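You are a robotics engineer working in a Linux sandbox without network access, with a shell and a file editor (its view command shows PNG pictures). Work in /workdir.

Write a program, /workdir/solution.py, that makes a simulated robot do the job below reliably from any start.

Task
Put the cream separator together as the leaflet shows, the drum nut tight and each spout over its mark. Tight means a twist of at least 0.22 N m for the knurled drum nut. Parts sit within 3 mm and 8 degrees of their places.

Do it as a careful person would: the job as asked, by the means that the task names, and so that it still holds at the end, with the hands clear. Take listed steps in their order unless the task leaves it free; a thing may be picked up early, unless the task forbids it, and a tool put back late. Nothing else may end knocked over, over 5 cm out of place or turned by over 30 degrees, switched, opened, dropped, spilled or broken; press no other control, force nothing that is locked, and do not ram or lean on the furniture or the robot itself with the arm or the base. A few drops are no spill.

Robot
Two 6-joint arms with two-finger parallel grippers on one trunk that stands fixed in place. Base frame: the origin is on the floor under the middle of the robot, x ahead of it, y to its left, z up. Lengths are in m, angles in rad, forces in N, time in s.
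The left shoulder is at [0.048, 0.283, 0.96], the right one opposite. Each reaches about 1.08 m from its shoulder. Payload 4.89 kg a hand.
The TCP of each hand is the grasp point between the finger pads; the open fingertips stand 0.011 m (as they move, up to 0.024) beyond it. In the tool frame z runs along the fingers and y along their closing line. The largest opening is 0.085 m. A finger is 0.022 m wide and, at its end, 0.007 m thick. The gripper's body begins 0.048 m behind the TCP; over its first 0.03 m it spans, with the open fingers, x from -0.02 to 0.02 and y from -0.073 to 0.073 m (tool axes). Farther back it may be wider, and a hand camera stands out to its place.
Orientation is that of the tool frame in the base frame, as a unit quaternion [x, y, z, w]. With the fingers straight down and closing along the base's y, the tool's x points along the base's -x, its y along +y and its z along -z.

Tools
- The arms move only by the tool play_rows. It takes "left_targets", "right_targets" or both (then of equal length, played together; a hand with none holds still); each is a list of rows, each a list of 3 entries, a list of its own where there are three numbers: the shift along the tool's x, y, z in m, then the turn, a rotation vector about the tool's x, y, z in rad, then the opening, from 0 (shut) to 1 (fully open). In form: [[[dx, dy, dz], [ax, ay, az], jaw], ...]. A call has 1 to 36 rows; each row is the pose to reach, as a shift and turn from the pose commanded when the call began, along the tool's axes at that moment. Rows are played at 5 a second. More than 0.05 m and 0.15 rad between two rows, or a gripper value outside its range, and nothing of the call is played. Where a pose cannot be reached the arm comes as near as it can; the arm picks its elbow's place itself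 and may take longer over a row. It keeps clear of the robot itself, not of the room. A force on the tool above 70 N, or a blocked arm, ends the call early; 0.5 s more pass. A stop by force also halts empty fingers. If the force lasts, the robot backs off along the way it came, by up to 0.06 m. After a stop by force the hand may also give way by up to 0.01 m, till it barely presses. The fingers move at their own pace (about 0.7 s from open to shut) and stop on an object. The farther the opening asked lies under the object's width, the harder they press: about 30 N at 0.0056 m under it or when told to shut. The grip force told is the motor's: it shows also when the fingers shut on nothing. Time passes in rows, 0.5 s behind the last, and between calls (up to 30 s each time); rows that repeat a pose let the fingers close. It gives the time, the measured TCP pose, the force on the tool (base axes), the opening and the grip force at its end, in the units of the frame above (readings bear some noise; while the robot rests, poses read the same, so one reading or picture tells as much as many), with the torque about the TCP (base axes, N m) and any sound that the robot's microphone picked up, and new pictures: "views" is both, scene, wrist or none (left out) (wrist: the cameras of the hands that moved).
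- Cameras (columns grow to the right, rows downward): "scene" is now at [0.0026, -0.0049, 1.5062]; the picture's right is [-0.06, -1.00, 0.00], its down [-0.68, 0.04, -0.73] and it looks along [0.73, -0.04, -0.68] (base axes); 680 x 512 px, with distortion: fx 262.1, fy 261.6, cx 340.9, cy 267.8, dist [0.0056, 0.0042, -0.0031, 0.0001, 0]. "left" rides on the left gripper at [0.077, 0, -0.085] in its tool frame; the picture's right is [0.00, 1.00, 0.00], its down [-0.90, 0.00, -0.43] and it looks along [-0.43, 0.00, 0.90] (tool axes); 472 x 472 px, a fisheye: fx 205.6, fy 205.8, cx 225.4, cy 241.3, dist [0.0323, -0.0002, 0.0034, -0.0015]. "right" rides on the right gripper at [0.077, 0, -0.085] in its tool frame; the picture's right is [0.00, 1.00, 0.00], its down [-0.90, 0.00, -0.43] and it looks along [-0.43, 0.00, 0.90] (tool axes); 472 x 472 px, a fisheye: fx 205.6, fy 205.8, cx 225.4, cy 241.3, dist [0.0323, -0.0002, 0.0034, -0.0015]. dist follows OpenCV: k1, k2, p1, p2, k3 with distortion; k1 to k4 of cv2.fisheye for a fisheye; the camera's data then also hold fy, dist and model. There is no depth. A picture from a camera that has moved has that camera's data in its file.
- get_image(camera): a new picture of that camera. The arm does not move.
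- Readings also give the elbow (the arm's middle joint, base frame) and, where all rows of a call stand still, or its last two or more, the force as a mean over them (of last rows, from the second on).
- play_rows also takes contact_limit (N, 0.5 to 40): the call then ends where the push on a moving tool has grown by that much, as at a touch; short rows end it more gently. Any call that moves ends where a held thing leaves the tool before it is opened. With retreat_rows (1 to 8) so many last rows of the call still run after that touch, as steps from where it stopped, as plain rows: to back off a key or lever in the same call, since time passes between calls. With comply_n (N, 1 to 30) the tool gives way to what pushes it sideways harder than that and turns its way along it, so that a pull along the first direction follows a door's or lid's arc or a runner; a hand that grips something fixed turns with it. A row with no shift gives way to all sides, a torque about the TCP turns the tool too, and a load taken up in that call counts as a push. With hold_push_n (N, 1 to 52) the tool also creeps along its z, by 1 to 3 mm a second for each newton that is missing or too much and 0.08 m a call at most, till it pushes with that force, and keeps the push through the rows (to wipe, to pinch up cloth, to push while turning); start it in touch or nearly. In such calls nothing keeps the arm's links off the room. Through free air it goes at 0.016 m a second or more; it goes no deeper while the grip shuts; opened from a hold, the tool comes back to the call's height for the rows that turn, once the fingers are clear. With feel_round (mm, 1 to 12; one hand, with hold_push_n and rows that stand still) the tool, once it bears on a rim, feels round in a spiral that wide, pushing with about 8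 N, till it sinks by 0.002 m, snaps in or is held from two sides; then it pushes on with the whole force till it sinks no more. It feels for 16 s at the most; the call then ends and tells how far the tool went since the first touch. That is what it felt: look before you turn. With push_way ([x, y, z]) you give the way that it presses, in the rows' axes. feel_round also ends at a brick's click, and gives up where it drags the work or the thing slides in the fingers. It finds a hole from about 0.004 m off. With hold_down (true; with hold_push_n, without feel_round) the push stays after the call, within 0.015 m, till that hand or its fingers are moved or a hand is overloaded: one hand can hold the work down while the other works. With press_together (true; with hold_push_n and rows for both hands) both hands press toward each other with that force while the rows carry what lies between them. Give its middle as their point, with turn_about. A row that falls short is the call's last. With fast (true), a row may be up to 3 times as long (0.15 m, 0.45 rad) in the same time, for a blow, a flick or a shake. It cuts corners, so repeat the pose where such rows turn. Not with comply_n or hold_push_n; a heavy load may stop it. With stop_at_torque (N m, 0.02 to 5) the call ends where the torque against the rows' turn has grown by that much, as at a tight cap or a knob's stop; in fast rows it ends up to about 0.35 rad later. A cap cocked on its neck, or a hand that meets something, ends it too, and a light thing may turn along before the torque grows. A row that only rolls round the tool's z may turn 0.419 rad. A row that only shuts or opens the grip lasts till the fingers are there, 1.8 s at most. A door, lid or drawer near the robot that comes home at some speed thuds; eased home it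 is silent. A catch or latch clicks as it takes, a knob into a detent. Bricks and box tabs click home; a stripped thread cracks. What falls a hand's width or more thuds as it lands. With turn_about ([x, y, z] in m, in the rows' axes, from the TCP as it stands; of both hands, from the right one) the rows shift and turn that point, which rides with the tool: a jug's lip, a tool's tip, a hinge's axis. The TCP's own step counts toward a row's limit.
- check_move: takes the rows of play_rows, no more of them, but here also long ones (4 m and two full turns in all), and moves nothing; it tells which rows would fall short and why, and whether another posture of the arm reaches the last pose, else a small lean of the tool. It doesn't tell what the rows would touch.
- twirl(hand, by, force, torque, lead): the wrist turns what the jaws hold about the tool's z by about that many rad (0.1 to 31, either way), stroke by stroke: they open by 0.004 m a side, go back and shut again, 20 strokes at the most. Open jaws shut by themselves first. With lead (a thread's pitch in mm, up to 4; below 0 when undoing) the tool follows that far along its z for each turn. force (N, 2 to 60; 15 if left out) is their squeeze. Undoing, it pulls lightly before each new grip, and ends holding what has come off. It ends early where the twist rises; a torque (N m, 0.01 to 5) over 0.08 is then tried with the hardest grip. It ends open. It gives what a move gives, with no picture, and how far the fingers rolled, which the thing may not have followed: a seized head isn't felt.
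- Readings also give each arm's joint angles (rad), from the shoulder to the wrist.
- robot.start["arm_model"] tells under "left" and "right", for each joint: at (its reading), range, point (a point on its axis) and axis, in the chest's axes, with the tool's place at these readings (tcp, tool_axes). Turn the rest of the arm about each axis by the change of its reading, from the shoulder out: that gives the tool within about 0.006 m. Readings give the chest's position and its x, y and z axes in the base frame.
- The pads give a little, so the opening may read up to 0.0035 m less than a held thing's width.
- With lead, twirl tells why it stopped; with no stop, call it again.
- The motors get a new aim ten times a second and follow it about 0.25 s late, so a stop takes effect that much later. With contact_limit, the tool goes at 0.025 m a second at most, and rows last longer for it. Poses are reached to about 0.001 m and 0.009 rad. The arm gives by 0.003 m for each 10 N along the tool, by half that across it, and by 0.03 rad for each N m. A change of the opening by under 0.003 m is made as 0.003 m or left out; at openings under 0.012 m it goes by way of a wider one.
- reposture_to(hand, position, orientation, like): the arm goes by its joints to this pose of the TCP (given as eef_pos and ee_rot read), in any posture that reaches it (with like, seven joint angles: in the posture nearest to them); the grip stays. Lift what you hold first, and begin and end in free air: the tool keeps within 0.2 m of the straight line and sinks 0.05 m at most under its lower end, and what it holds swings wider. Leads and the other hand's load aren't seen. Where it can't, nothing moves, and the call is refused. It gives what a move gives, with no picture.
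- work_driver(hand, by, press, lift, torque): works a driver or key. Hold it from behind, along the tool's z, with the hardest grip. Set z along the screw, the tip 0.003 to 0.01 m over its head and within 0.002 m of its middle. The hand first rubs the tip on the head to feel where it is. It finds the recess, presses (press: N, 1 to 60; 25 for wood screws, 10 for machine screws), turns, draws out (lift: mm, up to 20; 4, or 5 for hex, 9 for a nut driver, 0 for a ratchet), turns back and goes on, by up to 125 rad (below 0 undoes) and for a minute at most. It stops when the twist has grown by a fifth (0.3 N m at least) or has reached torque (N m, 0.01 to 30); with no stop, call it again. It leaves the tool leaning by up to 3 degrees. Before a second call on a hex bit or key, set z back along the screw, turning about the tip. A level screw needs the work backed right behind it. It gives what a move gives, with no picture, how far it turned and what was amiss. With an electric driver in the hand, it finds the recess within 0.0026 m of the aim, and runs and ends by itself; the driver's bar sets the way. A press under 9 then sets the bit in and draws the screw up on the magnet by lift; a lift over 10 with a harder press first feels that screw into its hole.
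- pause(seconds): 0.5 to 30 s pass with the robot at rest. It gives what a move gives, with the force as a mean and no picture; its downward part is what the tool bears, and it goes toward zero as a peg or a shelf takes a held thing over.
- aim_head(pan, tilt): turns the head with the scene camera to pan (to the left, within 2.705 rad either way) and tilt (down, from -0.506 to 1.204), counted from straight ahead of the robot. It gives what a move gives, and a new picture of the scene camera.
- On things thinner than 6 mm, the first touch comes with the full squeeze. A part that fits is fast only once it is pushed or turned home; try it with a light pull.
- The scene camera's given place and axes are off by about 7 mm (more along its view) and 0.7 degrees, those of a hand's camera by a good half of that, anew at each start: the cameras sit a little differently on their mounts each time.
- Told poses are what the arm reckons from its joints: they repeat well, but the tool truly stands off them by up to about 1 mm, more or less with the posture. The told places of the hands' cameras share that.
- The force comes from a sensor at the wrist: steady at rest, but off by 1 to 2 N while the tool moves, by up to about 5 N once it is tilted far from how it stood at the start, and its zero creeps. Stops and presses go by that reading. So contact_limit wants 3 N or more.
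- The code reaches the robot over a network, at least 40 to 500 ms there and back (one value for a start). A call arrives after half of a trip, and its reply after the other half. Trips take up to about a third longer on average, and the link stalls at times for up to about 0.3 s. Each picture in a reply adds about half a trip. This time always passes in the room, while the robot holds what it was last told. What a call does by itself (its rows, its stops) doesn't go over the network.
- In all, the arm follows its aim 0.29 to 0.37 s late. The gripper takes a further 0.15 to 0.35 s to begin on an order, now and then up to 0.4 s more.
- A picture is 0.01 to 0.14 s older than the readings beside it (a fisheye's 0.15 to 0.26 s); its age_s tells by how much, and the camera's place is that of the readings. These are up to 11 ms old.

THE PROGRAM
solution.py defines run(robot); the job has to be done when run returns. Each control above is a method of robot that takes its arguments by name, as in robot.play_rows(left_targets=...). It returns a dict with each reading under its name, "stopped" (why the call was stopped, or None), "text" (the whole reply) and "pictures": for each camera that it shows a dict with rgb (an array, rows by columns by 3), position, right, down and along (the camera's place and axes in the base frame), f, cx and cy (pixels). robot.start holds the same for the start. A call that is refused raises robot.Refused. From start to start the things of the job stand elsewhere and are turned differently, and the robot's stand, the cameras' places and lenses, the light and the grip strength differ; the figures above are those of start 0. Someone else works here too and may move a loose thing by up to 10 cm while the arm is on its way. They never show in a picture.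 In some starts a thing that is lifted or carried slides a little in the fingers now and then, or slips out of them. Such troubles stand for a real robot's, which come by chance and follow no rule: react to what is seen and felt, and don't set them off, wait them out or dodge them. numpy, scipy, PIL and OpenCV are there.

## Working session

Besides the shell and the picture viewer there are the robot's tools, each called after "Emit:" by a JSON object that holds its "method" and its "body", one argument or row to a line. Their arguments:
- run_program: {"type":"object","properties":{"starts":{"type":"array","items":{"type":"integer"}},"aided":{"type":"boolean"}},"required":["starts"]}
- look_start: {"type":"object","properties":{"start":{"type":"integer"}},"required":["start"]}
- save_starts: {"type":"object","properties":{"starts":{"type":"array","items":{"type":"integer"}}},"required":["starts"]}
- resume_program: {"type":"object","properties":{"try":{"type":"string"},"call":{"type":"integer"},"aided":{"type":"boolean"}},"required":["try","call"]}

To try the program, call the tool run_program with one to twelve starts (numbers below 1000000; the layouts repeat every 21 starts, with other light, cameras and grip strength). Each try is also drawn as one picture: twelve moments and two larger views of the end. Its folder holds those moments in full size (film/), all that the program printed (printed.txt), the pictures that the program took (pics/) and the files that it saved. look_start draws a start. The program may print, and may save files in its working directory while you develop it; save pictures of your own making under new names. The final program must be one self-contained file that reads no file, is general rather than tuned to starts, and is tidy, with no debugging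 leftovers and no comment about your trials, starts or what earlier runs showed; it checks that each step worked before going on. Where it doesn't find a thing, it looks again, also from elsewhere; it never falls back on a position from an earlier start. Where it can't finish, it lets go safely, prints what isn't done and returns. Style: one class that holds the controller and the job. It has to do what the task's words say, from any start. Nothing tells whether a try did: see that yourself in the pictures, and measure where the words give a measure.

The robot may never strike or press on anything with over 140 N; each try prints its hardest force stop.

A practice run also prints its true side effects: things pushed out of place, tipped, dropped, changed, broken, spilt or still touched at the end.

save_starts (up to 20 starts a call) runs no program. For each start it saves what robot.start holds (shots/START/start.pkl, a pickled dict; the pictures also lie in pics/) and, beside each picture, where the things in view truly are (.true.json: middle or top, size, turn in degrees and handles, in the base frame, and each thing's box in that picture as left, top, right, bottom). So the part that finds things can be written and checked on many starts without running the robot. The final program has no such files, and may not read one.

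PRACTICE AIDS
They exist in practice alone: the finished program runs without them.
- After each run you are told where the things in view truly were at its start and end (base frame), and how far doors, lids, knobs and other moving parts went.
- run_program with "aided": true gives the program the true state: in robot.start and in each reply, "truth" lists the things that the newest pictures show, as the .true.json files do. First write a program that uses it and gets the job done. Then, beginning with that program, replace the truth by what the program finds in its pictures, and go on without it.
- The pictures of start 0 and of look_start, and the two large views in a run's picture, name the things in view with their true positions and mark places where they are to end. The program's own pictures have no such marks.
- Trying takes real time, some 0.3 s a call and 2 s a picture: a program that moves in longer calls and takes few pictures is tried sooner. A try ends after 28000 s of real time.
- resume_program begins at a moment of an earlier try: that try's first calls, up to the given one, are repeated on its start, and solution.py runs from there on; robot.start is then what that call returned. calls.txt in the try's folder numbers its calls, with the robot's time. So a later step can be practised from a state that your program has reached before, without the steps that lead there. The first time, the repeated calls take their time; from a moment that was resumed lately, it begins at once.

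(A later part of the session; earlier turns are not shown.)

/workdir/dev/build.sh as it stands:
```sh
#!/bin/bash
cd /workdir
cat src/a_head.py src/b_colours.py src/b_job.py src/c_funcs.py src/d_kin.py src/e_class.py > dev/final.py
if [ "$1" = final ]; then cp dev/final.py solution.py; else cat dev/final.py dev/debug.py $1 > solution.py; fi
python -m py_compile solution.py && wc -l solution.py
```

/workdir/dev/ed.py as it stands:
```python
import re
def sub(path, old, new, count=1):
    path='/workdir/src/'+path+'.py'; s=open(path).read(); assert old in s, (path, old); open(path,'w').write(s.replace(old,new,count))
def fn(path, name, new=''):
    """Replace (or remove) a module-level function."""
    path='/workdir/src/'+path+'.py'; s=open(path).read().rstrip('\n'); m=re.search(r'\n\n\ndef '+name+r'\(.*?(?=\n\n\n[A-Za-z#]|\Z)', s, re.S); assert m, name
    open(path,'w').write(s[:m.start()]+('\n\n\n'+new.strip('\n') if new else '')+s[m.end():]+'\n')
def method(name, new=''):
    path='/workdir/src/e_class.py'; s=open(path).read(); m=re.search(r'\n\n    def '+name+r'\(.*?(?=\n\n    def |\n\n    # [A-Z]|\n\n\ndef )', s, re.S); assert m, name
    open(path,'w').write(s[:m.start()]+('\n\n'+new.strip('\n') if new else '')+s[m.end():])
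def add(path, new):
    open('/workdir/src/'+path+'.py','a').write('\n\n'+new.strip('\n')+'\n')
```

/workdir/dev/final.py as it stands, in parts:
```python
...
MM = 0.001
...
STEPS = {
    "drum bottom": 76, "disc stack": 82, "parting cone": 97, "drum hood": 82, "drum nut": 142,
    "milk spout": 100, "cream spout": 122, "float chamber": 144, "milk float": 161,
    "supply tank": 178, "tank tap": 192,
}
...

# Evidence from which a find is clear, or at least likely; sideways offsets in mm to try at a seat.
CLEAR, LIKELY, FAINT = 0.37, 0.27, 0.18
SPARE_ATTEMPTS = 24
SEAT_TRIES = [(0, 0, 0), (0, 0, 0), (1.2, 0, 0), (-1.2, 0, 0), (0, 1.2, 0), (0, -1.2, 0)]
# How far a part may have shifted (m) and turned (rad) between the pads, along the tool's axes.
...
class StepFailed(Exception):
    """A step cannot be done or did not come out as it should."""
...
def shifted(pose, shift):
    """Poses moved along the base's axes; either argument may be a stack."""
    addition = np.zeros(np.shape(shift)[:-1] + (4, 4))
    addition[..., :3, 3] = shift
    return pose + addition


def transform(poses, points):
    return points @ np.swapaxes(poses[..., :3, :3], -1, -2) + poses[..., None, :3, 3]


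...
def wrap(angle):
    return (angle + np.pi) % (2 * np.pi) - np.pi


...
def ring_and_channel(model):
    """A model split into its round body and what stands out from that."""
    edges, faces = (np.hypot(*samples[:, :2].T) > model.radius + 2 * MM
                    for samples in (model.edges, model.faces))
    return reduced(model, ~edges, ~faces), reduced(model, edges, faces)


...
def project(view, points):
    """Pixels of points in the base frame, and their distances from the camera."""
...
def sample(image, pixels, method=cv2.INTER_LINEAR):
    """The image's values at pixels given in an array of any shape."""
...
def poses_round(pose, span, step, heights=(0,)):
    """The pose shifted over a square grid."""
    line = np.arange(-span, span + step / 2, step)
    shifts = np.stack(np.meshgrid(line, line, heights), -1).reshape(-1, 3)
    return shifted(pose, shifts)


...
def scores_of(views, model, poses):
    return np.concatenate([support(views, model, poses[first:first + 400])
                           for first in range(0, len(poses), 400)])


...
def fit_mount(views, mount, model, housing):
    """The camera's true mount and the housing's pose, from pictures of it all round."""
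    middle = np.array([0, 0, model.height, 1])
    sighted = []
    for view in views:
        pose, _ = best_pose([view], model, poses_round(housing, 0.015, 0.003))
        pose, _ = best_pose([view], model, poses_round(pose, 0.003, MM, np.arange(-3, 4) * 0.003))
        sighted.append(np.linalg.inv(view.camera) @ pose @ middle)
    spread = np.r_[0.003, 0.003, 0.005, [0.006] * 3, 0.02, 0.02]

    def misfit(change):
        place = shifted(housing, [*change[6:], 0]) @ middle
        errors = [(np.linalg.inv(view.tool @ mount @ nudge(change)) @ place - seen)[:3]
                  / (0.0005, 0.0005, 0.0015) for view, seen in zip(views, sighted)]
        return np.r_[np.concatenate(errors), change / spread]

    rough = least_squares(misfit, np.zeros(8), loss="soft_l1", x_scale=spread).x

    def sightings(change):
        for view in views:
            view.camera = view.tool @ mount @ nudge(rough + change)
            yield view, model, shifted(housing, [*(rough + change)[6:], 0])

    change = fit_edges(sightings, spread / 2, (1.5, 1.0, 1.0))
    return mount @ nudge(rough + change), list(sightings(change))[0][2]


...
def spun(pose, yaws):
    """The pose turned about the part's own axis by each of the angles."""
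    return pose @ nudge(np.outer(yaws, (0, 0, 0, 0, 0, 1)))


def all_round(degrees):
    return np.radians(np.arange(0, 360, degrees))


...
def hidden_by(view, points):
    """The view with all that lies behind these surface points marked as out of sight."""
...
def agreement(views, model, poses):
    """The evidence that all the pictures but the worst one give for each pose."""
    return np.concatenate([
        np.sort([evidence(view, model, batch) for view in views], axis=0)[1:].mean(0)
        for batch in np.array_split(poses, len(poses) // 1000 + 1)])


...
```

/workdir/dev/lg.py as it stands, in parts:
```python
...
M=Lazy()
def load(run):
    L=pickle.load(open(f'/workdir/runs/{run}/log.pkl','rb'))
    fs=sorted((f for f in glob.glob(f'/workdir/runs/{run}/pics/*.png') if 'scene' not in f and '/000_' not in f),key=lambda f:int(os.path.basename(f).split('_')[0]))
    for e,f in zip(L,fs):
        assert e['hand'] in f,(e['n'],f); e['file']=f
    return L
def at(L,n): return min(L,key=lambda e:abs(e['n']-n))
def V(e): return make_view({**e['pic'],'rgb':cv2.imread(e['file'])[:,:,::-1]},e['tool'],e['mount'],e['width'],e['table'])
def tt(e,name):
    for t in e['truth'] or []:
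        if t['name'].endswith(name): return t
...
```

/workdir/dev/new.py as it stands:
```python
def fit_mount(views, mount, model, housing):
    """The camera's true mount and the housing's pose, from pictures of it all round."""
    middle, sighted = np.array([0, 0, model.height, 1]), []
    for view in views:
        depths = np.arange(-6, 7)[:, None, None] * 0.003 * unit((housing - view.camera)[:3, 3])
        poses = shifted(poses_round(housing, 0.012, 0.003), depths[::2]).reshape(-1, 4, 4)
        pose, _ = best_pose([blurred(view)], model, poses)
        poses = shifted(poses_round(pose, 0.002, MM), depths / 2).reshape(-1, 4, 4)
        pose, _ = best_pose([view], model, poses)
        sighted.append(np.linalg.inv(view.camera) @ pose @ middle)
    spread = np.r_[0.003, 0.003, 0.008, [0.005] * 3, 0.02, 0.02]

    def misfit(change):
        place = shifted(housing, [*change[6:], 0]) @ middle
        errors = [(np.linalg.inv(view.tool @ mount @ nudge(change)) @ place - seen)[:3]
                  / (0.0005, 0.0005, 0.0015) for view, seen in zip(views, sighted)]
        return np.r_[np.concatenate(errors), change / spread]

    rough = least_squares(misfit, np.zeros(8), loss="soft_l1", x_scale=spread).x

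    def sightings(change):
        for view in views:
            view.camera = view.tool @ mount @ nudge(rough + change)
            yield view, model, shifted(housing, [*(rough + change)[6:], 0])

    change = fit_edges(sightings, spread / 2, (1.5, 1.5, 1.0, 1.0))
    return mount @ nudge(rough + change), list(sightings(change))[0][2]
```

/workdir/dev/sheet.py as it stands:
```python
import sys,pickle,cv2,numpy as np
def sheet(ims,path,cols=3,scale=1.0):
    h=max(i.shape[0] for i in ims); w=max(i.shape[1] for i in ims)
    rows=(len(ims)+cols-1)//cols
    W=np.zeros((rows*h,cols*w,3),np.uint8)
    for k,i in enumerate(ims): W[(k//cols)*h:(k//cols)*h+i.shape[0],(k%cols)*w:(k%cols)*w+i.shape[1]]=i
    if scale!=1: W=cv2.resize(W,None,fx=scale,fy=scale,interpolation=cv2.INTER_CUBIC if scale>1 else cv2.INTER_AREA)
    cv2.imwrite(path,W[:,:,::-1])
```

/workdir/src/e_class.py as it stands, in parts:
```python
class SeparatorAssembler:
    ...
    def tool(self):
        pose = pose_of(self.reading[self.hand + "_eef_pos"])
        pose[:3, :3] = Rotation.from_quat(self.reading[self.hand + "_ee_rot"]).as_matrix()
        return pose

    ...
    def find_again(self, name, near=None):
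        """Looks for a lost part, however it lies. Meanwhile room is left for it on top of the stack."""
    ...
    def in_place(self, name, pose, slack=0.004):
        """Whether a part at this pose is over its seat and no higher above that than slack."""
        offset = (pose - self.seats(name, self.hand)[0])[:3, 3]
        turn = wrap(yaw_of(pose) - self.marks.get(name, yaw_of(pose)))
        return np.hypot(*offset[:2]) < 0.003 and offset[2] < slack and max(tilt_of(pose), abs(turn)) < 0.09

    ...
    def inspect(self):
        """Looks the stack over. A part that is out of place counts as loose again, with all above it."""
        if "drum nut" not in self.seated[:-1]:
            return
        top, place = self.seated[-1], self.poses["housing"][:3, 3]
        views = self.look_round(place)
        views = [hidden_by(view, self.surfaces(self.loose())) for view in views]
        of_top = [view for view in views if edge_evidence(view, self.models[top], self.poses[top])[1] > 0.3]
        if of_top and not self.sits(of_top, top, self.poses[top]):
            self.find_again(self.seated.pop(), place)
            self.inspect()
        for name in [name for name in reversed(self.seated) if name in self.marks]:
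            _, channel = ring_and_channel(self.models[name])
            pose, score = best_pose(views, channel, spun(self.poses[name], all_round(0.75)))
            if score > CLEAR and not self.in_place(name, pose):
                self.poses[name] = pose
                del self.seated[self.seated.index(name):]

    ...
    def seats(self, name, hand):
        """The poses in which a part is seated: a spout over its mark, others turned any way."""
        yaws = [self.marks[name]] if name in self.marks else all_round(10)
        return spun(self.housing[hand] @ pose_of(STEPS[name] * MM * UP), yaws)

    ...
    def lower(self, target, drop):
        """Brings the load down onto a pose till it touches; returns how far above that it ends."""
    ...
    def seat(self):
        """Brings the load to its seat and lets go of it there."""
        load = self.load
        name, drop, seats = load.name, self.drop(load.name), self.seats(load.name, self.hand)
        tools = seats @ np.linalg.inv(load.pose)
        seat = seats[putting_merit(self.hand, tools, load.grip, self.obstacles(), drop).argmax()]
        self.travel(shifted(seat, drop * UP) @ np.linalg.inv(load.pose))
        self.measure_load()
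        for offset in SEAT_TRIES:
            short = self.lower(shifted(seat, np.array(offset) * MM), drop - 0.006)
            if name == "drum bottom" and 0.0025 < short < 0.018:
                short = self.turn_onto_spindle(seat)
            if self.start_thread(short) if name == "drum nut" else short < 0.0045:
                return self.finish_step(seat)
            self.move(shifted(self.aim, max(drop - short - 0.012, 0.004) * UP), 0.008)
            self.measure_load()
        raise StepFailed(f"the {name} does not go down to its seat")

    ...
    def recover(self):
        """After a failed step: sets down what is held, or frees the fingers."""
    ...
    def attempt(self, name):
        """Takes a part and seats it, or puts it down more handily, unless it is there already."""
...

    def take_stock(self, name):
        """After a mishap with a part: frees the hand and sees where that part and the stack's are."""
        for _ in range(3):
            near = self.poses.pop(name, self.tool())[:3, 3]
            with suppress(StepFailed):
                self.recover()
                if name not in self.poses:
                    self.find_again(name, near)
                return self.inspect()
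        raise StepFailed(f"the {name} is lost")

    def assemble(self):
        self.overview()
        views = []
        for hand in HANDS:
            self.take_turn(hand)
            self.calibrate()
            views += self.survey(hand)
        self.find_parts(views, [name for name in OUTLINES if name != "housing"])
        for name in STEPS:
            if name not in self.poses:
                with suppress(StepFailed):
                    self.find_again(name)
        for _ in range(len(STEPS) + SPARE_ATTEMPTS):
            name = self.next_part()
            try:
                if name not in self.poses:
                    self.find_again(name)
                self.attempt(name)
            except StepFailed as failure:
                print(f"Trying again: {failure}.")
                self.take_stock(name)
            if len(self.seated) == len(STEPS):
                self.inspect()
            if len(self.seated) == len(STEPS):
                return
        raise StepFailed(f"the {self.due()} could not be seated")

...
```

```bash
cd /workdir; export OMP_NUM_THREADS=1; python - <<'E'
exec(open('/workdir/dev/ed.py').read())
s=open('/workdir/dev/new.py').read().replace('poses_round(housing, 0.012, 0.003)','poses_round(housing, 0.015, 0.003)').replace('np.r_[0.003, 0.003, 0.008,','np.r_[0.004, 0.004, 0.008,')
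fn('c_funcs','fit_mount',s)
E
rm dev/new.py; grep -h "INSPECT" runs/015_start*/trace.txt | awk '$4!=$5' | cut -c1-150; grep -l "INSPECT [0-9]* 5" runs/015_start*/trace.txt
cat > dev/t1.py <<'E'
exec(open('dev/lg.py').read())
ims=[]
for run in sorted(glob.glob('runs/015_start*')):
    run=run[5:]; L=load(run); es=[e for e in L if 'inspect' in e['why'] and 'find_near' not in e['why']]; out=[]
    for k in range(0,len(es),4):
        g=es[k:k+4]; e=g[0]
        pts=np.vstack([transform(e['poses'][n],M[n].cloud) for n in ['housing']+e['seated']])
        views=[hidden_by(V(x),pts) for x in g]
        for name in ('milk spout','cream spout'):
            if name in e['seated']:
                ch=ring_and_channel(M[name])[1]; A=all_round(0.75); P=spun(e['poses'][name],A); sc=scores_of(views,ch,P); ag=agreement(views,ch,P)
                far=np.abs(wrap(A))>0.15
                out.append((sc[~far].max(),sc[far].max(),ag[~far].max(),ag[far].max()))
                if sc[far].max()>0.7*sc[~far].max(): print(run,e['n'],len(e['seated']),name,np.array(out[-1]),np.degrees(A[far][sc[far].argmax()]))
    out=np.array(out); print(run,'min true',out[:,[0,2]].min(0),'max false',out[:,[1,3]].max(0))
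E
timeout 570 python dev/t1.py
```

```text
#256 t=676 INSPECT 7 5
#321 t=830 INSPECT 8 5
#279 t=740 INSPECT 7 5
runs/015_start26/trace.txt
runs/015_start29/trace.txt
runs/015_start33/trace.txt
015_start22 min true [0.35 0.22] max false [0.11 0.06]
015_start23 min true [0.35 0.22] max false [0.1  0.06]
015_start26 247 7 milk spout [0.   0.66 0.   0.6 ] 296.25
015_start26 min true [0. 0.] max false [0.66 0.6 ]
015_start28 min true [0.18 0.14] max false [0.11 0.06]
015_start29 min true [0.42 0.26] max false [0.3  0.15]
015_start31 min true [0.44 0.27] max false [0.11 0.07]
015_start32 min true [0.33 0.21] max false [0.11 0.07]
015_start33 270 7 milk spout [0.25 0.61 0.14 0.51] 348.75
015_start33 min true [0.25 0.14] max false [0.61 0.51]
015_start35 min true [0.38 0.25] max false [0.09 0.05]
015_start36 min true [0.4  0.25] max false [0.11 0.07]
015_start37 min true [0.39 0.23] max false [0.13 0.08]
015_start38 min true [0.31 0.2 ] max false [0.09 0.05]
```

```bash
cd /workdir; export OMP_NUM_THREADS=1; cat > dev/t1.py <<'E'
exec(open('dev/lg.py').read())
for run,a,b in (('015_start26',200,260),('015_start33',185,282),('015_start29',250,330)):
    L=load(run); last=None
    for e in L:
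        t=tt(e,'milk spout')
        if a<=e['n']<=b and t:
            y=t['yaw']
            if y!=last: print(run,prev if last is not None else '','->',e['n'],e['hand'],y,t['tilt'],e['why'][:50],e['tool'][:3,3])
            last=y; prev=(e['n'],e['why'][:40],e['tool'][:3,3])
E
timeout 570 python dev/t1.py; grep -n "" runs/015_start26/trace.txt | sed -n '/INSPECT 6 6/,/INSPECT 7 5/p' | cut -c1-200
```

```text
015_start26  -> 200 right -140.0 1 measure_load<measure_load<seat<attempt<assemble [0.75 0.11 0.94]
015_start26 (200, 'measure_load<measure_load<seat<attempt<a', array([0.75, 0.11, 0.94])) -> 204 right -139.0 0 measure_load<measure_load<lower<seat<attempt [0.75 0.11 0.93]
015_start26 (204, 'measure_load<measure_load<lower<seat<att', array([0.75, 0.11, 0.93])) -> 209 right -140.0 0 finish_step<finish_step<seat<attempt<assemble [0.75 0.11 0.93]
015_start26 (238, 'measure_load<measure_load<lower<seat<att', array([ 0.75, -0.01,  0.93])) -> 243 left 157.0 0 finish_step<finish_step<seat<attempt<assemble [ 0.75 -0.01  0.95]
015_start33  -> 187 right -140.0 0 look_from<look_round<look_round<inspect<inspect [0.81 0.03 0.93]
015_start33 (261, 'measure_load<measure_load<lower<seat<att', array([ 0.75, -0.06,  0.93])) -> 266 left -151.0 0 finish_step<finish_step<seat<attempt<assemble [ 0.75 -0.06  0.95]
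015_start29  -> 251 right -141.0 0 look_from<look_round<look_round<inspect<inspect [0.79 0.02 0.93]
015_start29 (304, 'measure_load<measure_load<lower<seat<att', array([0.8 , 0.05, 0.94])) -> 309 right -147.0 0 finish_step<finish_step<seat<attempt<assemble [0.79 0.05 0.98]
99:#222 t=596 INSPECT 6 6 milk spout 0.73 -0.8 0 yaw -230.0
100:#222 t=596   check milk spout edge 0.63 share 0.85 fit 0.64 [-0.5 -0.2  0.5 -0.8 -0.3 -2.3] true [  0.9  -0.5 100. ] tilt 0 yaw -230.0
101:#222 t=596 PLAN cream spout left value 1.36 detour 0 w 22 lean 0 world 0   [148.  392.4   0. ] tilt 0.0 yaw 135 1.1s
102:#226 t=610   sight cream spout ev 0.45 edge 0.76 [148.6 392.5   0. ] tilt 0.0 yaw 135 true [149.2 392.6   0. ] tilt 0 yaw -225.0
103:#228 t=612   sight cream spout ev 0.43 edge 0.77 [148.4 392.6   0. ] tilt 0.0 yaw 135 true [149.2 392.6   0. ] tilt 0 yaw -225.0
104:#229 t=616   guarded False off goal [-0.2 -0.4  0.8] F [0.6 0.5 0.9]
105:#230 t=617   jaw 0 -> 21.9 grip 25.2 F [0.1 0.3 2.1]
106:#233 t=619   load cream spout 0.88 0.88 0.88 kept at [148.2 392.4  24. ] tilt 0.5 yaw 135 true [148.2 392.6  23. ] tilt 0 yaw -225.0
107:#236 t=634   load cream spout 0.88 0.84 0.84 kept at [ -2.   -0.2 168.2] tilt 0.3 yaw -130 true [ -1.1  -0.4 167. ] tilt 0 yaw -130.0
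108:#238 t=636   load cream spout 0.88 0.84 0.84 kept at [ -1.2   0.1 162. ] tilt 0.3 yaw -130 true [ -0.1  -0.4 161. ] tilt 0 yaw -130.0
109:#240 t=642   guarded True off goal [0.1 0.6 5.3] F [ 0.3  0.6 -0.4]
110:#241 t=644   jaw 36 -> 36.4 grip 0.1 F [0.3 0.6 0.6]
111:#243 t=646 SEATED cream spout true [  1.9   0.6 122. ] tilt 0 yaw -130.0
112:#256 t=676   sits cream spout True edge [71.  66.7 66.4 69.4 88.8 95.7 91.1 81.1] [-1.2  1.   0.5 32.8 23.4  4.7] true [  1.9   0.6 122. ] tilt 0 yaw -130.0
113:#256 t=676 INSPECT 7 5
```

```bash
cd /workdir; export OMP_NUM_THREADS=1; cat > dev/t1.py <<'E'
exec(open('dev/lg.py').read())
ims=[]
for run,ns in (('015_start26',(236,238,243)),('015_start33',(257,261,266))):
    L=load(run)
    for n in ns:
        e=at(L,n); im=cv2.imread(e['file']); cv2.putText(im,f"{run} {e['n']}",(4,14),0,0.5,(255,255,255)); ims.append(im)
cv2.imwrite('dev/o.png',np.vstack([np.hstack(ims[:3]),np.hstack(ims[3:])]))
for run in sorted(glob.glob('runs/01[35]_start*')):
    L=load(run[5:]); out=[]
    for name in ('milk spout','cream spout'):
        last=None
        for e in L:
            t=tt(e,name)
            if t and name in e['seated']:
                if last is not None and abs(t['yaw']-last)>1.5: out.append(f"{name[:4]} {last:.0f}>{t['yaw']:.0f} #{e['n']} n{len(e['seated'])} {e['why'][:12]}")
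                last=t['yaw']
            elif name not in e['seated']: last=None
    print(run[5:],out)
E
timeout 570 python dev/t1.py; sed -n 236,243p runs/015_start26/calls.txt
```

```text
013_start0 []
013_start13 []
013_start3 []
013_start4 []
013_start6 []
013_start9 []
015_start22 []
015_start23 []
015_start26 ['milk -140>157 #243 n6 finish_step<']
015_start28 []
015_start29 ['milk -141>-147 #309 n7 finish_step<', 'milk -140>-143 #431 n7 finish_step<', 'crea -40>-45 #309 n7 finish_step<']
015_start31 []
015_start32 []
015_start33 ['milk -140>-151 #266 n6 finish_step<']
015_start35 []
015_start36 []
015_start37 []
015_start38 []
236 634.2 s get_image
237 635.6 s play_rows
238 635.7 s get_image
239 641.4 s play_rows
240 642.5 s pause
241 644.2 s play_rows
242 646.3 s play_rows
243 646.4 s get_image
```

View /workdir/dev/o.png

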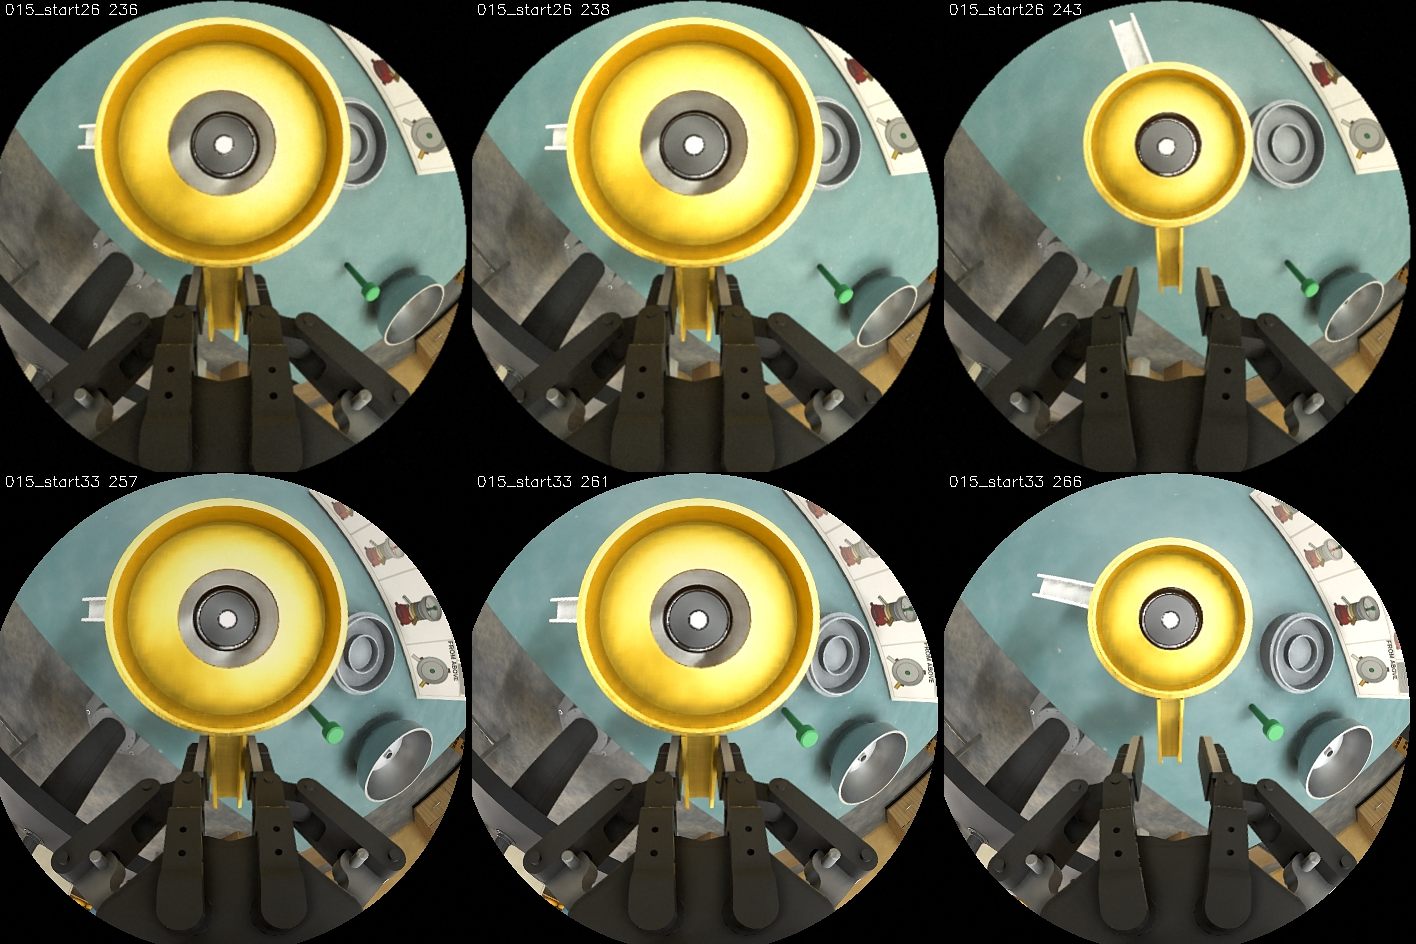

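```bash
cd /workdir; cat > solution.py <<'E'
import numpy as np
def run(robot):
    def show(tag, r):
        p = robot.get_image(camera='left'); T = {t['name']: t for t in p['truth']}
        print(tag, round(r['time'], 1), r['stopped'] and 'stop', np.round(np.array(r['left_eef_pos']) * 1000, 1), r['left_contact_force'],
              [(T[n]['yaw'], T[n]['tilt'], T[n]['foot_top_z'][0]) for n in ('milk spout', 'cream spout') if n in T])
    def down(d, n, jaw=0, **k):
        return robot.play_rows(left_targets=[[[0, 0, d * (i + 1) / n], [0, 0, 0], jaw] for i in range(n)], **k)
    show('a', down(0.028, 14))
    for i in range(7):
        show('b', down(0.002, 2))
    show('p', robot.pause(seconds=2))
    show('o', down(0, 3, 0.036 / 0.085))
    show('p', robot.pause(seconds=2))
    show('u', down(-0.05, 6, 0.036 / 0.085))
E
```

```text
(no output)
```

Emit:
{"method": "resume_program", "body": {
  "try": "015_start26",
  "call": 238,
  "aided": true
}}

```text
start 26: the program ran to its end; ended at 658 s after 24 calls; force stops 0; side effects: none; picture: runs/016_start26/film.png
truly, at the start (base frame, m): drum bottom middle [0.637, 0.184, 0.779], turned 24.0 degrees; disc stack middle [0.644, 0.463, 0.764], turned -102.0 degrees; parting cone middle [0.74, 0.562, 0.758], turned 180.0 degrees; drum hood middle [0.941, 0.142, 0.77], turned 60.0 degrees; milk spout middle [0.684, -0.182, 0.754], turned -49.0 degrees; cream spout middle [0.924, 0.468, 0.754], turned -135.0 degrees; float chamber middle [0.939, -0.044, 0.76], turned -61.0 degrees; milk float middle [0.733, 0.425, 0.752], turned -155.0 degrees; supply tank middle [0.926, -0.418, 0.781], turned 159.0 degrees; tank tap middle [0.849, -0.231, 0.785], turned 78.0 degrees; knurled drum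 nut middle [0.739, 0.199, 0.747], turned -101.0 degrees; tap holder middle [0.695, -0.34, 0.756], turned -90.0 degrees
truly, at the end (base frame, m): drum bottom middle [0.8, 0.05, 0.855], turned 25.0 degrees; drum hood middle [0.8, 0.05, 0.852], turned 51.0 degrees; milk spout middle [0.778, 0.077, 0.854], turned -140.0 degrees; cream spout middle [0.777, 0.022, 0.876], turned -40.0 degrees; float chamber middle [0.939, -0.044, 0.76], turned -61.0 degrees; milk float middle [0.733, 0.425, 0.752], turned -155.0 degrees; supply tank middle [0.926, -0.418, 0.781], turned 159.0 degrees; tank tap middle [0.849, -0.231, 0.785], turned 78.0 degrees; knurled drum nut middle [0.8, 0.05, 0.889], turned -124.0 degrees; tap holder middle [0.695, -0.34, 0.756], turned -90.0 degrees; leaflet middle [1.144, 0.037, 0.873], turned -88.0 degrees
a 639.3 None [747.9  -9.8 903.9] [0.2, 0.3, 0.6] [(-140.0, 0, 0.84), (-40.0, 0, 0.873)]
b 640.6 None [747.9  -9.9 902.4] [0.5, 0.0, 0.4] [(-140.0, 0, 0.84), (-40.0, 0, 0.872)]
b 641.9 None [748.   -9.8 899.7] [0.5, 0.5, 0.2] [(-140.0, 0, 0.84), (-40.0, 0, 0.869)]
b 643.1 None [748.  -10.1 898.2] [0.8, 0.2, 0.3] [(-140.0, 0, 0.84), (-40.0, 0, 0.867)]
b 644.4 None [747.9  -9.9 895.7] [0.6, 0.1, 0.6] [(-140.0, 0, 0.84), (-40.0, 0, 0.865)]
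b 645.7 None [747.9 -10.3 894.3] [0.9, 0.0, 0.7] [(-140.0, 0, 0.84), (-40.0, 0, 0.863)]
b 647.0 None [747.9  -9.9 892.8] [1.1, 0.5, 3.4] [(-140.0, 0, 0.84), (-40.0, 0, 0.862)]
b 648.2 None [748.1 -10.  892.8] [1.2, 0.5, 4.5] [(-140.0, 0, 0.84), (-40.0, 0, 0.862)]
p 651.0 None [748.1 -10.1 892.8] [-0.1, 0.9, 6.0] [(-140.0, 0, 0.84), (-40.0, 0, 0.862)]
o 653.3 None [748.  -10.1 892.8] [0.7, 0.2, 1.0] [(-140.0, 0, 0.84), (-40.0, 0, 0.862)]
p 656.0 None [748.  -10.1 892.8] [0.8, 0.4, 0.9] [(-140.0, 0, 0.84), (-40.0, 0, 0.862)]
u 658.1 None [748.1 -10.  940.3] [0.3, 0.7, 0.5] [(-140.0, 0, 0.84), (-40.0, 0, 0.862)]
```

```bash
cd /workdir; cat > solution.py <<'E'
import numpy as np
def run(robot):
    def show(tag, r):
        p = robot.get_image(camera='left'); T = {t['name']: t for t in p['truth']}
        print(tag, round(r['time'], 1), r['stopped'] and 'stop', np.round(np.array(r['left_eef_pos']) * 1000, 1), r['left_contact_force'],
              [(T[n]['yaw'], T[n]['tilt'], T[n]['foot_top_z'][0]) for n in ('milk spout', 'cream spout') if n in T])
        return r
    def down(d, n, jaw=0, dx=0, dy=0, **k):
        return robot.play_rows(left_targets=[[[dx * (i + 1) / n, dy * (i + 1) / n, d * (i + 1) / n], [0, 0, 0], jaw] for i in range(n)], **k)
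    r = show('a', down(0.045, 23, contact_limit=6)); print(r['stopped'])
    show('p', robot.pause(seconds=1))
    for dx, dy in ((0.0015, 0), (-0.003, 0), (0.0015, 0.0015), (0, -0.003), (0.002, 0), (-0.004, 0), (0, 0.003), (0.004, 0)):
        show('u', down(-0.015, 5)); down(0, 2, dx=dx, dy=dy)
        show(f'{dx} {dy}', down(0.020, 10, contact_limit=6))
E
```

```text
(no output)
```

Emit:
{"method": "resume_program", "body": {
  "try": "015_start26",
  "call": 238,
  "aided": true
}}

```text
start 26: the program ran to its end; ended at 690 s after 44 calls; force stops 0; side effects: cs cream is still touched; picture: runs/017_start26/film.png
truly, at the start (base frame, m): drum bottom middle [0.637, 0.184, 0.779], turned 24.0 degrees; disc stack middle [0.644, 0.463, 0.764], turned -102.0 degrees; parting cone middle [0.74, 0.562, 0.758], turned 180.0 degrees; drum hood middle [0.941, 0.142, 0.77], turned 60.0 degrees; milk spout middle [0.684, -0.182, 0.754], turned -49.0 degrees; cream spout middle [0.924, 0.468, 0.754], turned -135.0 degrees; float chamber middle [0.939, -0.044, 0.76], turned -61.0 degrees; milk float middle [0.733, 0.425, 0.752], turned -155.0 degrees; supply tank middle [0.926, -0.418, 0.781], turned 159.0 degrees; tank tap middle [0.849, -0.231, 0.785], turned 78.0 degrees; knurled drum nut middle [0.739, 0.199, 0.747], turned -101.0 degrees; tap holder middle [0.695, -0.34, 0.756], turned -90.0 degrees
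truly, at the end (base frame, m): drum bottom middle [0.8, 0.05, 0.855], turned 25.0 degrees; drum hood middle [0.8, 0.05, 0.852], turned 51.0 degrees; milk spout middle [0.777, 0.077, 0.854], turned -141.0 degrees; cream spout middle [0.78, 0.023, 0.884], turned -41.0 degrees; float chamber middle [0.939, -0.044, 0.76], turned -61.0 degrees; milk float middle [0.733, 0.425, 0.752], turned -155.0 degrees; supply tank middle [0.926, -0.418, 0.781], turned 159.0 degrees; tank tap middle [0.849, -0.231, 0.785], turned 78.0 degrees; knurled drum nut middle [0.8, 0.05, 0.889], turned -124.0 degrees; tap holder middle [0.695, -0.34, 0.756], turned -90.0 degrees; leaflet middle [1.144, 0.037, 0.873], turned -88.0 degrees
a 641.1 stop [748.1 -10.  892.8] [1.1, 0.7, 1.0] [(-140.0, 0, 0.84), (-40.0, 0, 0.862)]
stopped in row 23 (left hand): the force on the tool changed by as much as was asked; the commanded pose now lies on the row's line, as far along as the tool got
p 642.9 None [748.2 -10.1 893.1] [-0.2, 0.7, 1.3] [(-140.0, 0, 0.84), (-40.0, 0, 0.862)]
u 644.8 None [747.8 -10.  907.6] [-0.2, 0.4, -0.3] [(-140.0, 0, 0.84), (-40.0, 0, 0.876)]
0.0015 0 648.9 stop [749.1  -9.1 892.7] [0.2, 0.3, 1.2] [(-140.0, 0, 0.84), (-40.0, 0, 0.862)]
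u 650.7 None [749.2  -9.1 908.1] [0.1, 0.8, -0.3] [(-140.0, 0, 0.84), (-41.0, 1, 0.876)]
-0.003 0 654.7 stop [747.4 -11.4 892.8] [-0.2, 1.1, 1.6] [(-140.0, 0, 0.84), (-41.0, 0, 0.861)]
u 656.6 None [747.1 -11.1 908. ] [0.1, 0.3, -0.8] [(-140.0, 0, 0.84), (-41.0, 0, 0.876)]
0.0015 0.0015 660.6 stop [749.1 -10.9 892.8] [0.1, 0.0, 2.0] [(-140.0, 0, 0.84), (-41.0, 0, 0.861)]
u 662.5 None [749.1 -10.8 907.3] [1.0, 0.4, 0.0] [(-140.0, 0, 0.84), (-41.0, 0, 0.876)]
0 -0.003 666.5 stop [747.4  -9.4 892.9] [0.4, 0.2, 2.0] [(-140.0, 0, 0.84), (-41.0, 0, 0.862)]
u 668.4 None [746.7  -9.4 908.1] [0.4, -0.1, -0.8] [(-140.0, 0, 0.84), (-41.0, 0, 0.877)]
0.002 0 672.4 stop [747.7  -8.3 893. ] [-0.3, -1.0, 2.0] [(-141.0, 0, 0.84), (-41.0, 0, 0.862)]
u 674.3 None [748.3  -7.1 907.4] [0.5, 0.7, -0.1] [(-141.0, 0, 0.84), (-41.0, 0, 0.876)]
-0.004 0 678.3 stop [746.  -10.4 892.6] [0.7, 0.0, 2.3] [(-141.0, 0, 0.84), (-41.0, 0, 0.862)]
u 680.2 None [745.1 -10.1 907.7] [0.4, 0.4, -0.5] [(-141.0, 0, 0.84), (-41.0, 0, 0.877)]
0 0.003 684.2 stop [747.9 -11.8 892.9] [-0.1, 0.8, 1.7] [(-141.0, 0, 0.84), (-41.0, 0, 0.862)]
u 686.1 None [747.8 -12.5 907.9] [0.6, 0.6, 0.1] [(-141.0, 0, 0.84), (-41.0, 0, 0.877)]
0.004 0 689.5 stop [750.5  -9.5 899.8] [0.7, 0.1, 1.6] [(-141.0, 0, 0.84), (-41.0, 0, 0.869)]
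```

```bash
cd /workdir; cat > /tmp/e4.py <<'E'
exec(open('/workdir/dev/ed.py').read())
sub('b_job','CLEAR, LIKELY, FAINT = 0.37, 0.27, 0.18','CLEAR, LIKELY, FAINT = 0.34, 0.27, 0.17')
sub('e_class','if score > CLEAR and not self.in_place(name, pose):','if score > FAINT and not self.in_place(name, pose):')
sub('e_class','''        offset = (pose - self.seats(name, self.hand)[0])[:3, 3]
''','''        offset = (pose - self.seats(name, self.hand)[0]) @ (0, 0, 0.8 * self.models[name].height, 1)
''')
sub('e_class','''        for offset in SEAT_TRIES:
            short = self.lower(shifted(seat, np.array(offset) * MM), drop - 0.006)''','''        for x, y, slack in np.array(SEAT_TRIES) * MM:
            short = self.lower(shifted(seat, (x, y, 0)), drop - 0.006)''')
sub('e_class','else short < 0.0045:','else short < slack:')
sub('b_job','''# Evidence from which a find is clear, or at least likely; sideways offsets in mm to try at a seat.
''','''# Evidence from which a find is clear, likely or at least worth a try.
''')
sub('b_job','''SEAT_TRIES = [(0, 0, 0), (0, 0, 0), (1.2, 0, 0), (-1.2, 0, 0), (0, 1.2, 0), (0, -1.2, 0)]''',
'''# Tries at a seat, in mm: the sideways offset, and how far above the seat the part may be let go.
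SEAT_TRIES = [(0, 0, 4.5), (0, 0, 4.5), (1.2, 0, 4.5), (-1.2, 0, 4.5), (0, 1.2, 4.5), (0, -1.2, 4.5),
              (0, 0, 10)]''')
sub('e_class','''                self.attempt(name)
            except StepFailed as failure:
                print(f"Trying again: {failure}.")
                self.take_stock(name)
            if len(self.seated) == len(STEPS):
                self.inspect()
''','''                self.attempt(name)
                self.inspect()
            except StepFailed as failure:
                print(f"Trying again: {failure}.")
                self.take_stock(name)
''')
method('take_stock','''
    def take_stock(self, name):
        """After a mishap with a part: frees the hand and sees where that part and the stack's are."""
        for _ in range(3):
            near = (self.poses[name] if name in self.seated else self.poses.pop(name, self.tool()))[:3, 3]
            with suppress(StepFailed):
                self.recover()
                if name not in self.poses:
                    self.find_again(name, near)
                return self.inspect()
        raise StepFailed(f"the {name} is lost")
''')
E
python /tmp/e4.py; dev/build.sh final; grep -h "DROP" runs/015_start*/trace.txt | cut -c1-120; grep -h "left the tool" runs/015_start*/trace.txt | cut -c1-90
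```

```text
1761 solution.py
#172 t=489 DROP milk spout 0/57 [ -46.6 -187.4   55.1] tilt 0.3 yaw 110 seat
#392 t=937 DROP supply tank 0/5 [  79.7 -406.9   25.4] tilt 0.1 yaw 0 move
#511 t=1150 DROP supply tank 0/22 [ -45.1 -248.6  216.8] tilt 0.4 yaw 0 seat
#212 t=597 DROP cream spout 0/47 [ 35.4 194.9 128.4] tilt 0.2 yaw -130 seat
#171 t=519 DROP milk spout 0/5 [ -99.  -138.9   25.3] tilt 0.4 yaw -151 move
#198 t=593 DROP milk spout 0/5 [-103.5 -141.    24.3] tilt 0.6 yaw -151 move
#284 t=806 DROP cream spout 0/69 [149.1 441.6  21.6] tilt 0.1 yaw -131 seat
#80 t=167 DROP disc stack 0/17 [-76.3 243.9  23.5] tilt 0.4 yaw -23 seat
#173 t=351 DROP drum nut 0/12 [ -5.3 112.6 107.9] tilt 0.4 yaw -10 seat
   #171 play_rows  ['stopped in row 15 (right hand): the held thing left the tool; the com
   #391 play_rows  ['stopped in row 5 (right hand): the held thing left the tool; the comm
   #510 play_rows  ['heard: thud', 'stopped in row 11 (right hand): the held thing left th
   #211 play_rows  ['stopped in row 8 (left hand): the held thing left the tool; the comma
   #170 play_rows  ['stopped in row 5 (left hand): the held thing left the tool; the comma
   #197 play_rows  ['stopped in row 5 (left hand): the held thing left the tool; the comma
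   #283 play_rows  ['stopped in row 16 (left hand): the held thing left the tool; the comm
   #79 play_rows  ['stopped in row 5 (left hand): the held thing left the tool; the comman
   #172 play_rows  ['stopped in row 7 (left hand): the held thing left the tool; the comma
```

Emit:
{"method": "run_program", "body": {
  "starts": [102,103,110,113]
}}

```text
start 102: the program ran to its end; ended at 989 s after 358 calls; force stops 0; side effects: none; picture: runs/018_start102/film.png
truly, at the start (base frame, m): drum bottom middle [0.782, 0.157, 0.779], turned -83.0 degrees; disc stack middle [0.869, 0.325, 0.764], turned -124.0 degrees; parting cone middle [0.756, 0.275, 0.758], turned 126.0 degrees; drum hood middle [1.008, 0.283, 0.77], turned -83.0 degrees; milk spout middle [0.744, -0.283, 0.754], turned 171.0 degrees; cream spout middle [1.01, 0.134, 0.754], turned -97.0 degrees; float chamber middle [0.912, -0.276, 0.76], turned -94.0 degrees; milk float middle [0.663, 0.377, 0.752], turned -39.0 degrees; supply tank middle [0.921, -0.511, 0.781], turned 175.0 degrees; tank tap middle [0.759, -0.461, 0.785], turned -157.0 degrees; knurled drum nut middle [0.673, 0.014, 0.747], turned 59.0 degrees; tap holder middle [0.695, -0.44, 0.756], turned -90.0 degrees
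truly, at the end (base frame, m): milk spout middle [0.777, -0.022, 0.854], turned -139.0 degrees; cream spout middle [0.777, -0.077, 0.876], turned -40.0 degrees; float chamber middle [0.8, -0.05, 0.904], turned -74.0 degrees; milk float middle [0.8, -0.049, 0.913], turned -79.0 degrees; supply tank middle [0.8, -0.05, 0.959], turned -155.0 degrees; tank tap middle [0.8, -0.05, 0.977], turned -127.0 degrees; tap holder middle [0.695, -0.44, 0.756], turned -90.0 degrees

start 103: the program ran to its end; ended at 1094 s after 446 calls; force stops 0; side effects: none; picture: runs/018_start103/film.png
truly, at the start (base frame, m): drum bottom middle [0.704, 0.268, 0.779], turned -168.0 degrees; disc stack middle [0.808, 0.589, 0.764], turned -96.0 degrees; parting cone middle [0.694, 0.63, 0.758], turned 10.0 degrees; drum hood middle [0.888, 0.199, 0.77], turned 162.0 degrees; milk spout middle [0.669, -0.061, 0.754], turned -7.0 degrees; cream spout middle [0.98, 0.346, 0.754], turned 85.0 degrees; float chamber middle [0.856, -0.089, 0.76], turned 138.0 degrees; milk float middle [0.603, 0.334, 0.752], turned 78.0 degrees; supply tank middle [0.876, -0.323, 0.781], turned 52.0 degrees; tank tap middle [0.721, -0.214, 0.785], turned 141.0 degrees; knurled drum nut middle [0.68, 0.391, 0.747], turned -130.0 degrees; tap holder middle [0.695, -0.29, 0.756], turned -90.0 degrees
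truly, at the end (base frame, m): milk spout middle [0.778, 0.127, 0.854], turned -140.0 degrees; cream spout middle [0.777, 0.073, 0.876], turned -41.0 degrees; float chamber middle [0.8, 0.1, 0.904], turned 148.0 degrees; supply tank middle [0.799, 0.1, 0.959], turned 102.0 degrees; tank tap middle [0.799, 0.101, 0.977], turned -134.0 degrees
Trying again: the supply tank slipped out of the fingers.
Trying again: the tank tap slipped out of the fingers.

start 110: the program ran to its end; ended at 898 s after 361 calls; force stops 0; side effects: none; picture: runs/018_start110/film.png
truly, at the start (base frame, m): drum bottom middle [0.637, 0.184, 0.779], turned 24.0 degrees; disc stack middle [0.644, 0.463, 0.764], turned -102.0 degrees; parting cone middle [0.74, 0.562, 0.758], turned 180.0 degrees; drum hood middle [0.941, 0.142, 0.77], turned 60.0 degrees; milk spout middle [0.684, -0.182, 0.754], turned -49.0 degrees; cream spout middle [0.924, 0.468, 0.754], turned -135.0 degrees; float chamber middle [0.939, -0.044, 0.76], turned -61.0 degrees; milk float middle [0.733, 0.425, 0.752], turned -155.0 degrees; supply tank middle [0.926, -0.418, 0.781], turned 159.0 degrees; tank tap middle [0.849, -0.231, 0.785], turned 78.0 degrees; knurled drum nut middle [0.739, 0.199, 0.747], turned -101.0 degrees; tap holder middle [0.695, -0.34, 0.756], turned -90.0 degrees
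truly, at the end (base frame, m): milk spout middle [0.777, 0.078, 0.854], turned -141.0 degrees; cream spout middle [0.777, 0.023, 0.876], turned -40.0 degrees; float chamber middle [0.8, 0.05, 0.904], turned -50.0 degrees; milk float middle [0.799, 0.05, 0.913], turned 175.0 degrees; supply tank middle [0.801, 0.05, 0.959], turned -161.0 degrees; tank tap middle [0.8, 0.05, 0.977], turned 98.0 degrees; tap holder middle [0.695, -0.34, 0.756], turned -90.0 degrees

start 113: the program ran to its end; ended at 900 s after 371 calls; force stops 0; side effects: none; picture: runs/018_start113/film.png
truly, at the start (base frame, m): drum bottom middle [0.956, 0.113, 0.779], turned -132.0 degrees; disc stack middle [0.656, 0.29, 0.764], turned 72.0 degrees; parting cone middle [0.741, 0.452, 0.758], turned 110.0 degrees; drum hood middle [0.839, 0.248, 0.77], turned -95.0 degrees; milk spout middle [0.674, -0.073, 0.754], turned 173.0 degrees; cream spout middle [1.021, 0.308, 0.754], turned 111.0 degrees; float chamber middle [0.888, -0.123, 0.76], turned -8.0 degrees; milk float middle [0.929, 0.464, 0.752], turned -45.0 degrees; supply tank middle [0.864, -0.352, 0.781], turned -55.0 degrees; tank tap middle [0.692, -0.406, 0.785], turned 177.0 degrees; knurled drum nut middle [0.703, 0.174, 0.747], turned 80.0 degrees; tap holder middle [0.695, -0.34, 0.756], turned -90.0 degrees
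truly, at the end (base frame, m): milk spout middle [0.778, 0.078, 0.854], turned -140.0 degrees; cream spout middle [0.777, 0.023, 0.876], turned -40.0 degrees; float chamber middle [0.8, 0.05, 0.904], turned 2.0 degrees; milk float middle [0.8, 0.051, 0.913], turned -115.0 degrees; supply tank middle [0.8, 0.05, 0.959], turned -35.0 degrees; tank tap middle [0.8, 0.049, 0.977], turned -143.0 degrees; tap holder middle [0.695, -0.34, 0.756], turned -90.0 degrees
```

```bash
cd /workdir; rm -rf dev/src_v5; cp -r src dev/src_v5; cp solution.py dev/solution_v5.py; ls runs/018_start103 runs/018_start103/film; cat runs/018_start103/printed.txt
```

```text
runs/018_start103:
calls.txt
film
film.png
pics
printed.txt
solution.py

runs/018_start103/film:
00_0s.png
01_23s.png
02_61s.png
03_98s.png
04_126s.png
05_170s.png
06_250s.png
07_429s.png
08_559s.png
09_695s.png
10_973s.png
11_1094s.png
Trying again: the supply tank slipped out of the fingers.
Trying again: the tank tap slipped out of the fingers.
```

View /workdir/runs/018_start103/film.png

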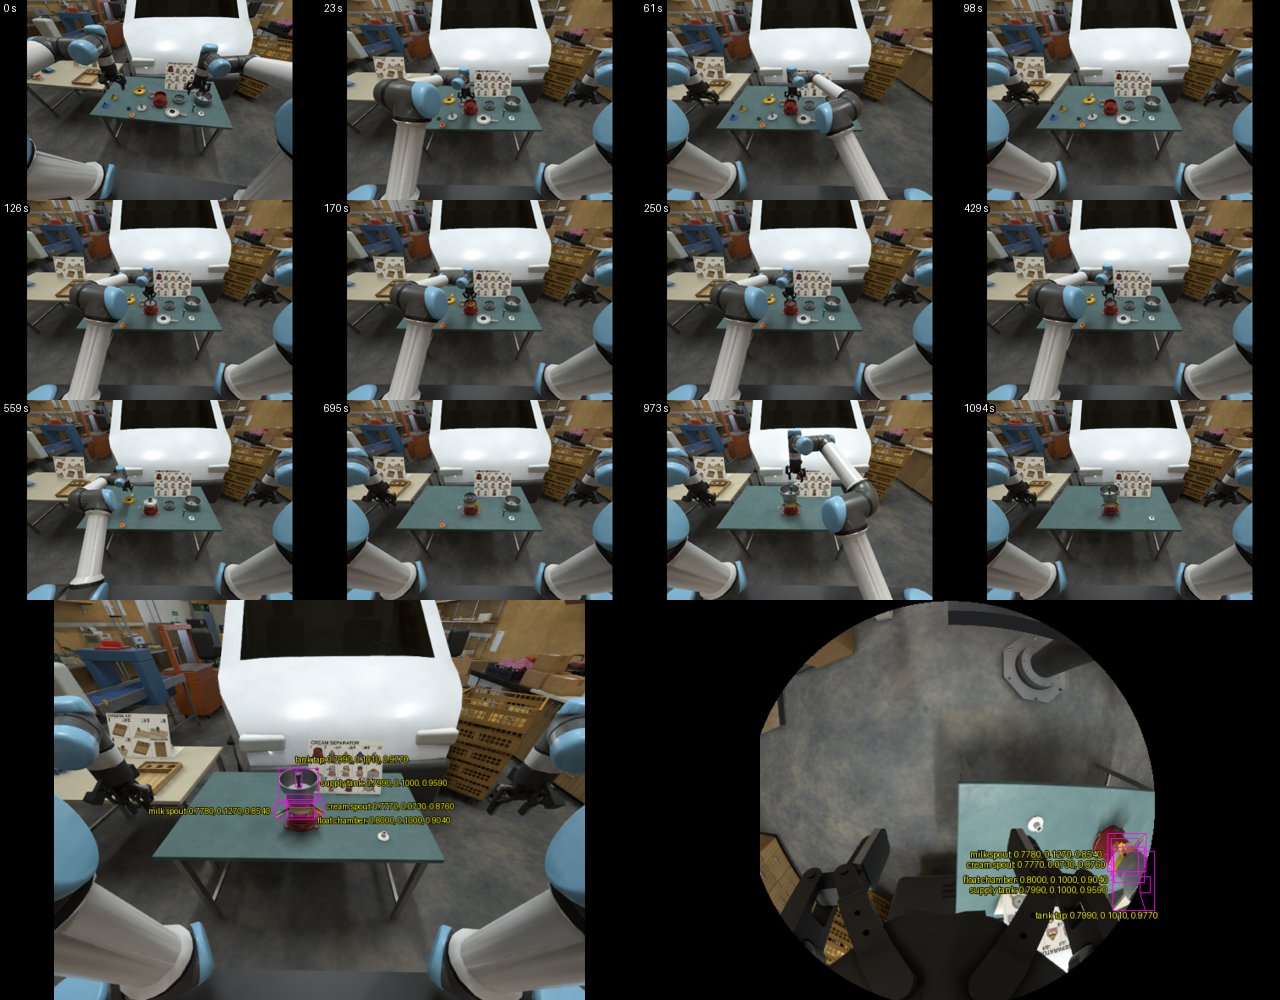

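```bash
cd /workdir; export OMP_NUM_THREADS=1; cat > dev/t1.py <<'E'
exec(open('dev/lg.py').read())
ims=[]
for run in sorted(glob.glob('runs/01[35]_start*')):
    L=load(run[5:]); best=None
    for e in L:
        t=tt(e,'leaflet')
        if t and not e['load']:
            c=np.array(t['centre']); cam=(e['tool']@e['mount']); d=c-cam[:3,3]; dist=np.linalg.norm(d)
            s=(d[0]/dist)/dist**2*(cam[:3,2]@d/dist>0.55)
            if best is None or s>best[0]: best=(s,e,t)
    if best is None: print(run,'none'); continue
    s,e,t=best
    if not ims: print(t)
    v=V(e); a=np.radians(t['yaw']+90); c=np.array(t['centre']); u,w=np.meshgrid(np.linspace(-0.22,0.22,350),np.linspace(0.16,-0.16,240))
    P=c+u[...,None]*np.array([np.sin(a),-np.cos(a),0])+w[...,None]*np.array([0.3,0,0.95])
    im=np.clip(sample(v.rgb,project(v,P)[0],cv2.INTER_CUBIC),0,255).astype(np.uint8).copy(); cv2.putText(im,run[-7:],(4,14),0,0.5,(255,0,0)); ims.append(im)
while len(ims)%4: ims.append(0*ims[0])
cv2.imwrite('dev/o.png',np.vstack([np.hstack(ims[i:i+4]) for i in range(0,len(ims),4)])[:,:,::-1])
E
timeout 570 python dev/t1.py
```

```text
{'name': 'leaflet', 'centre': [1.145, -0.125, 0.873], 'size': [0.42, 0.193, 0.265], 'yaw': -87.0, 'tilt': 0, 'foot_top_z': [0.74, 1.005]}
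```

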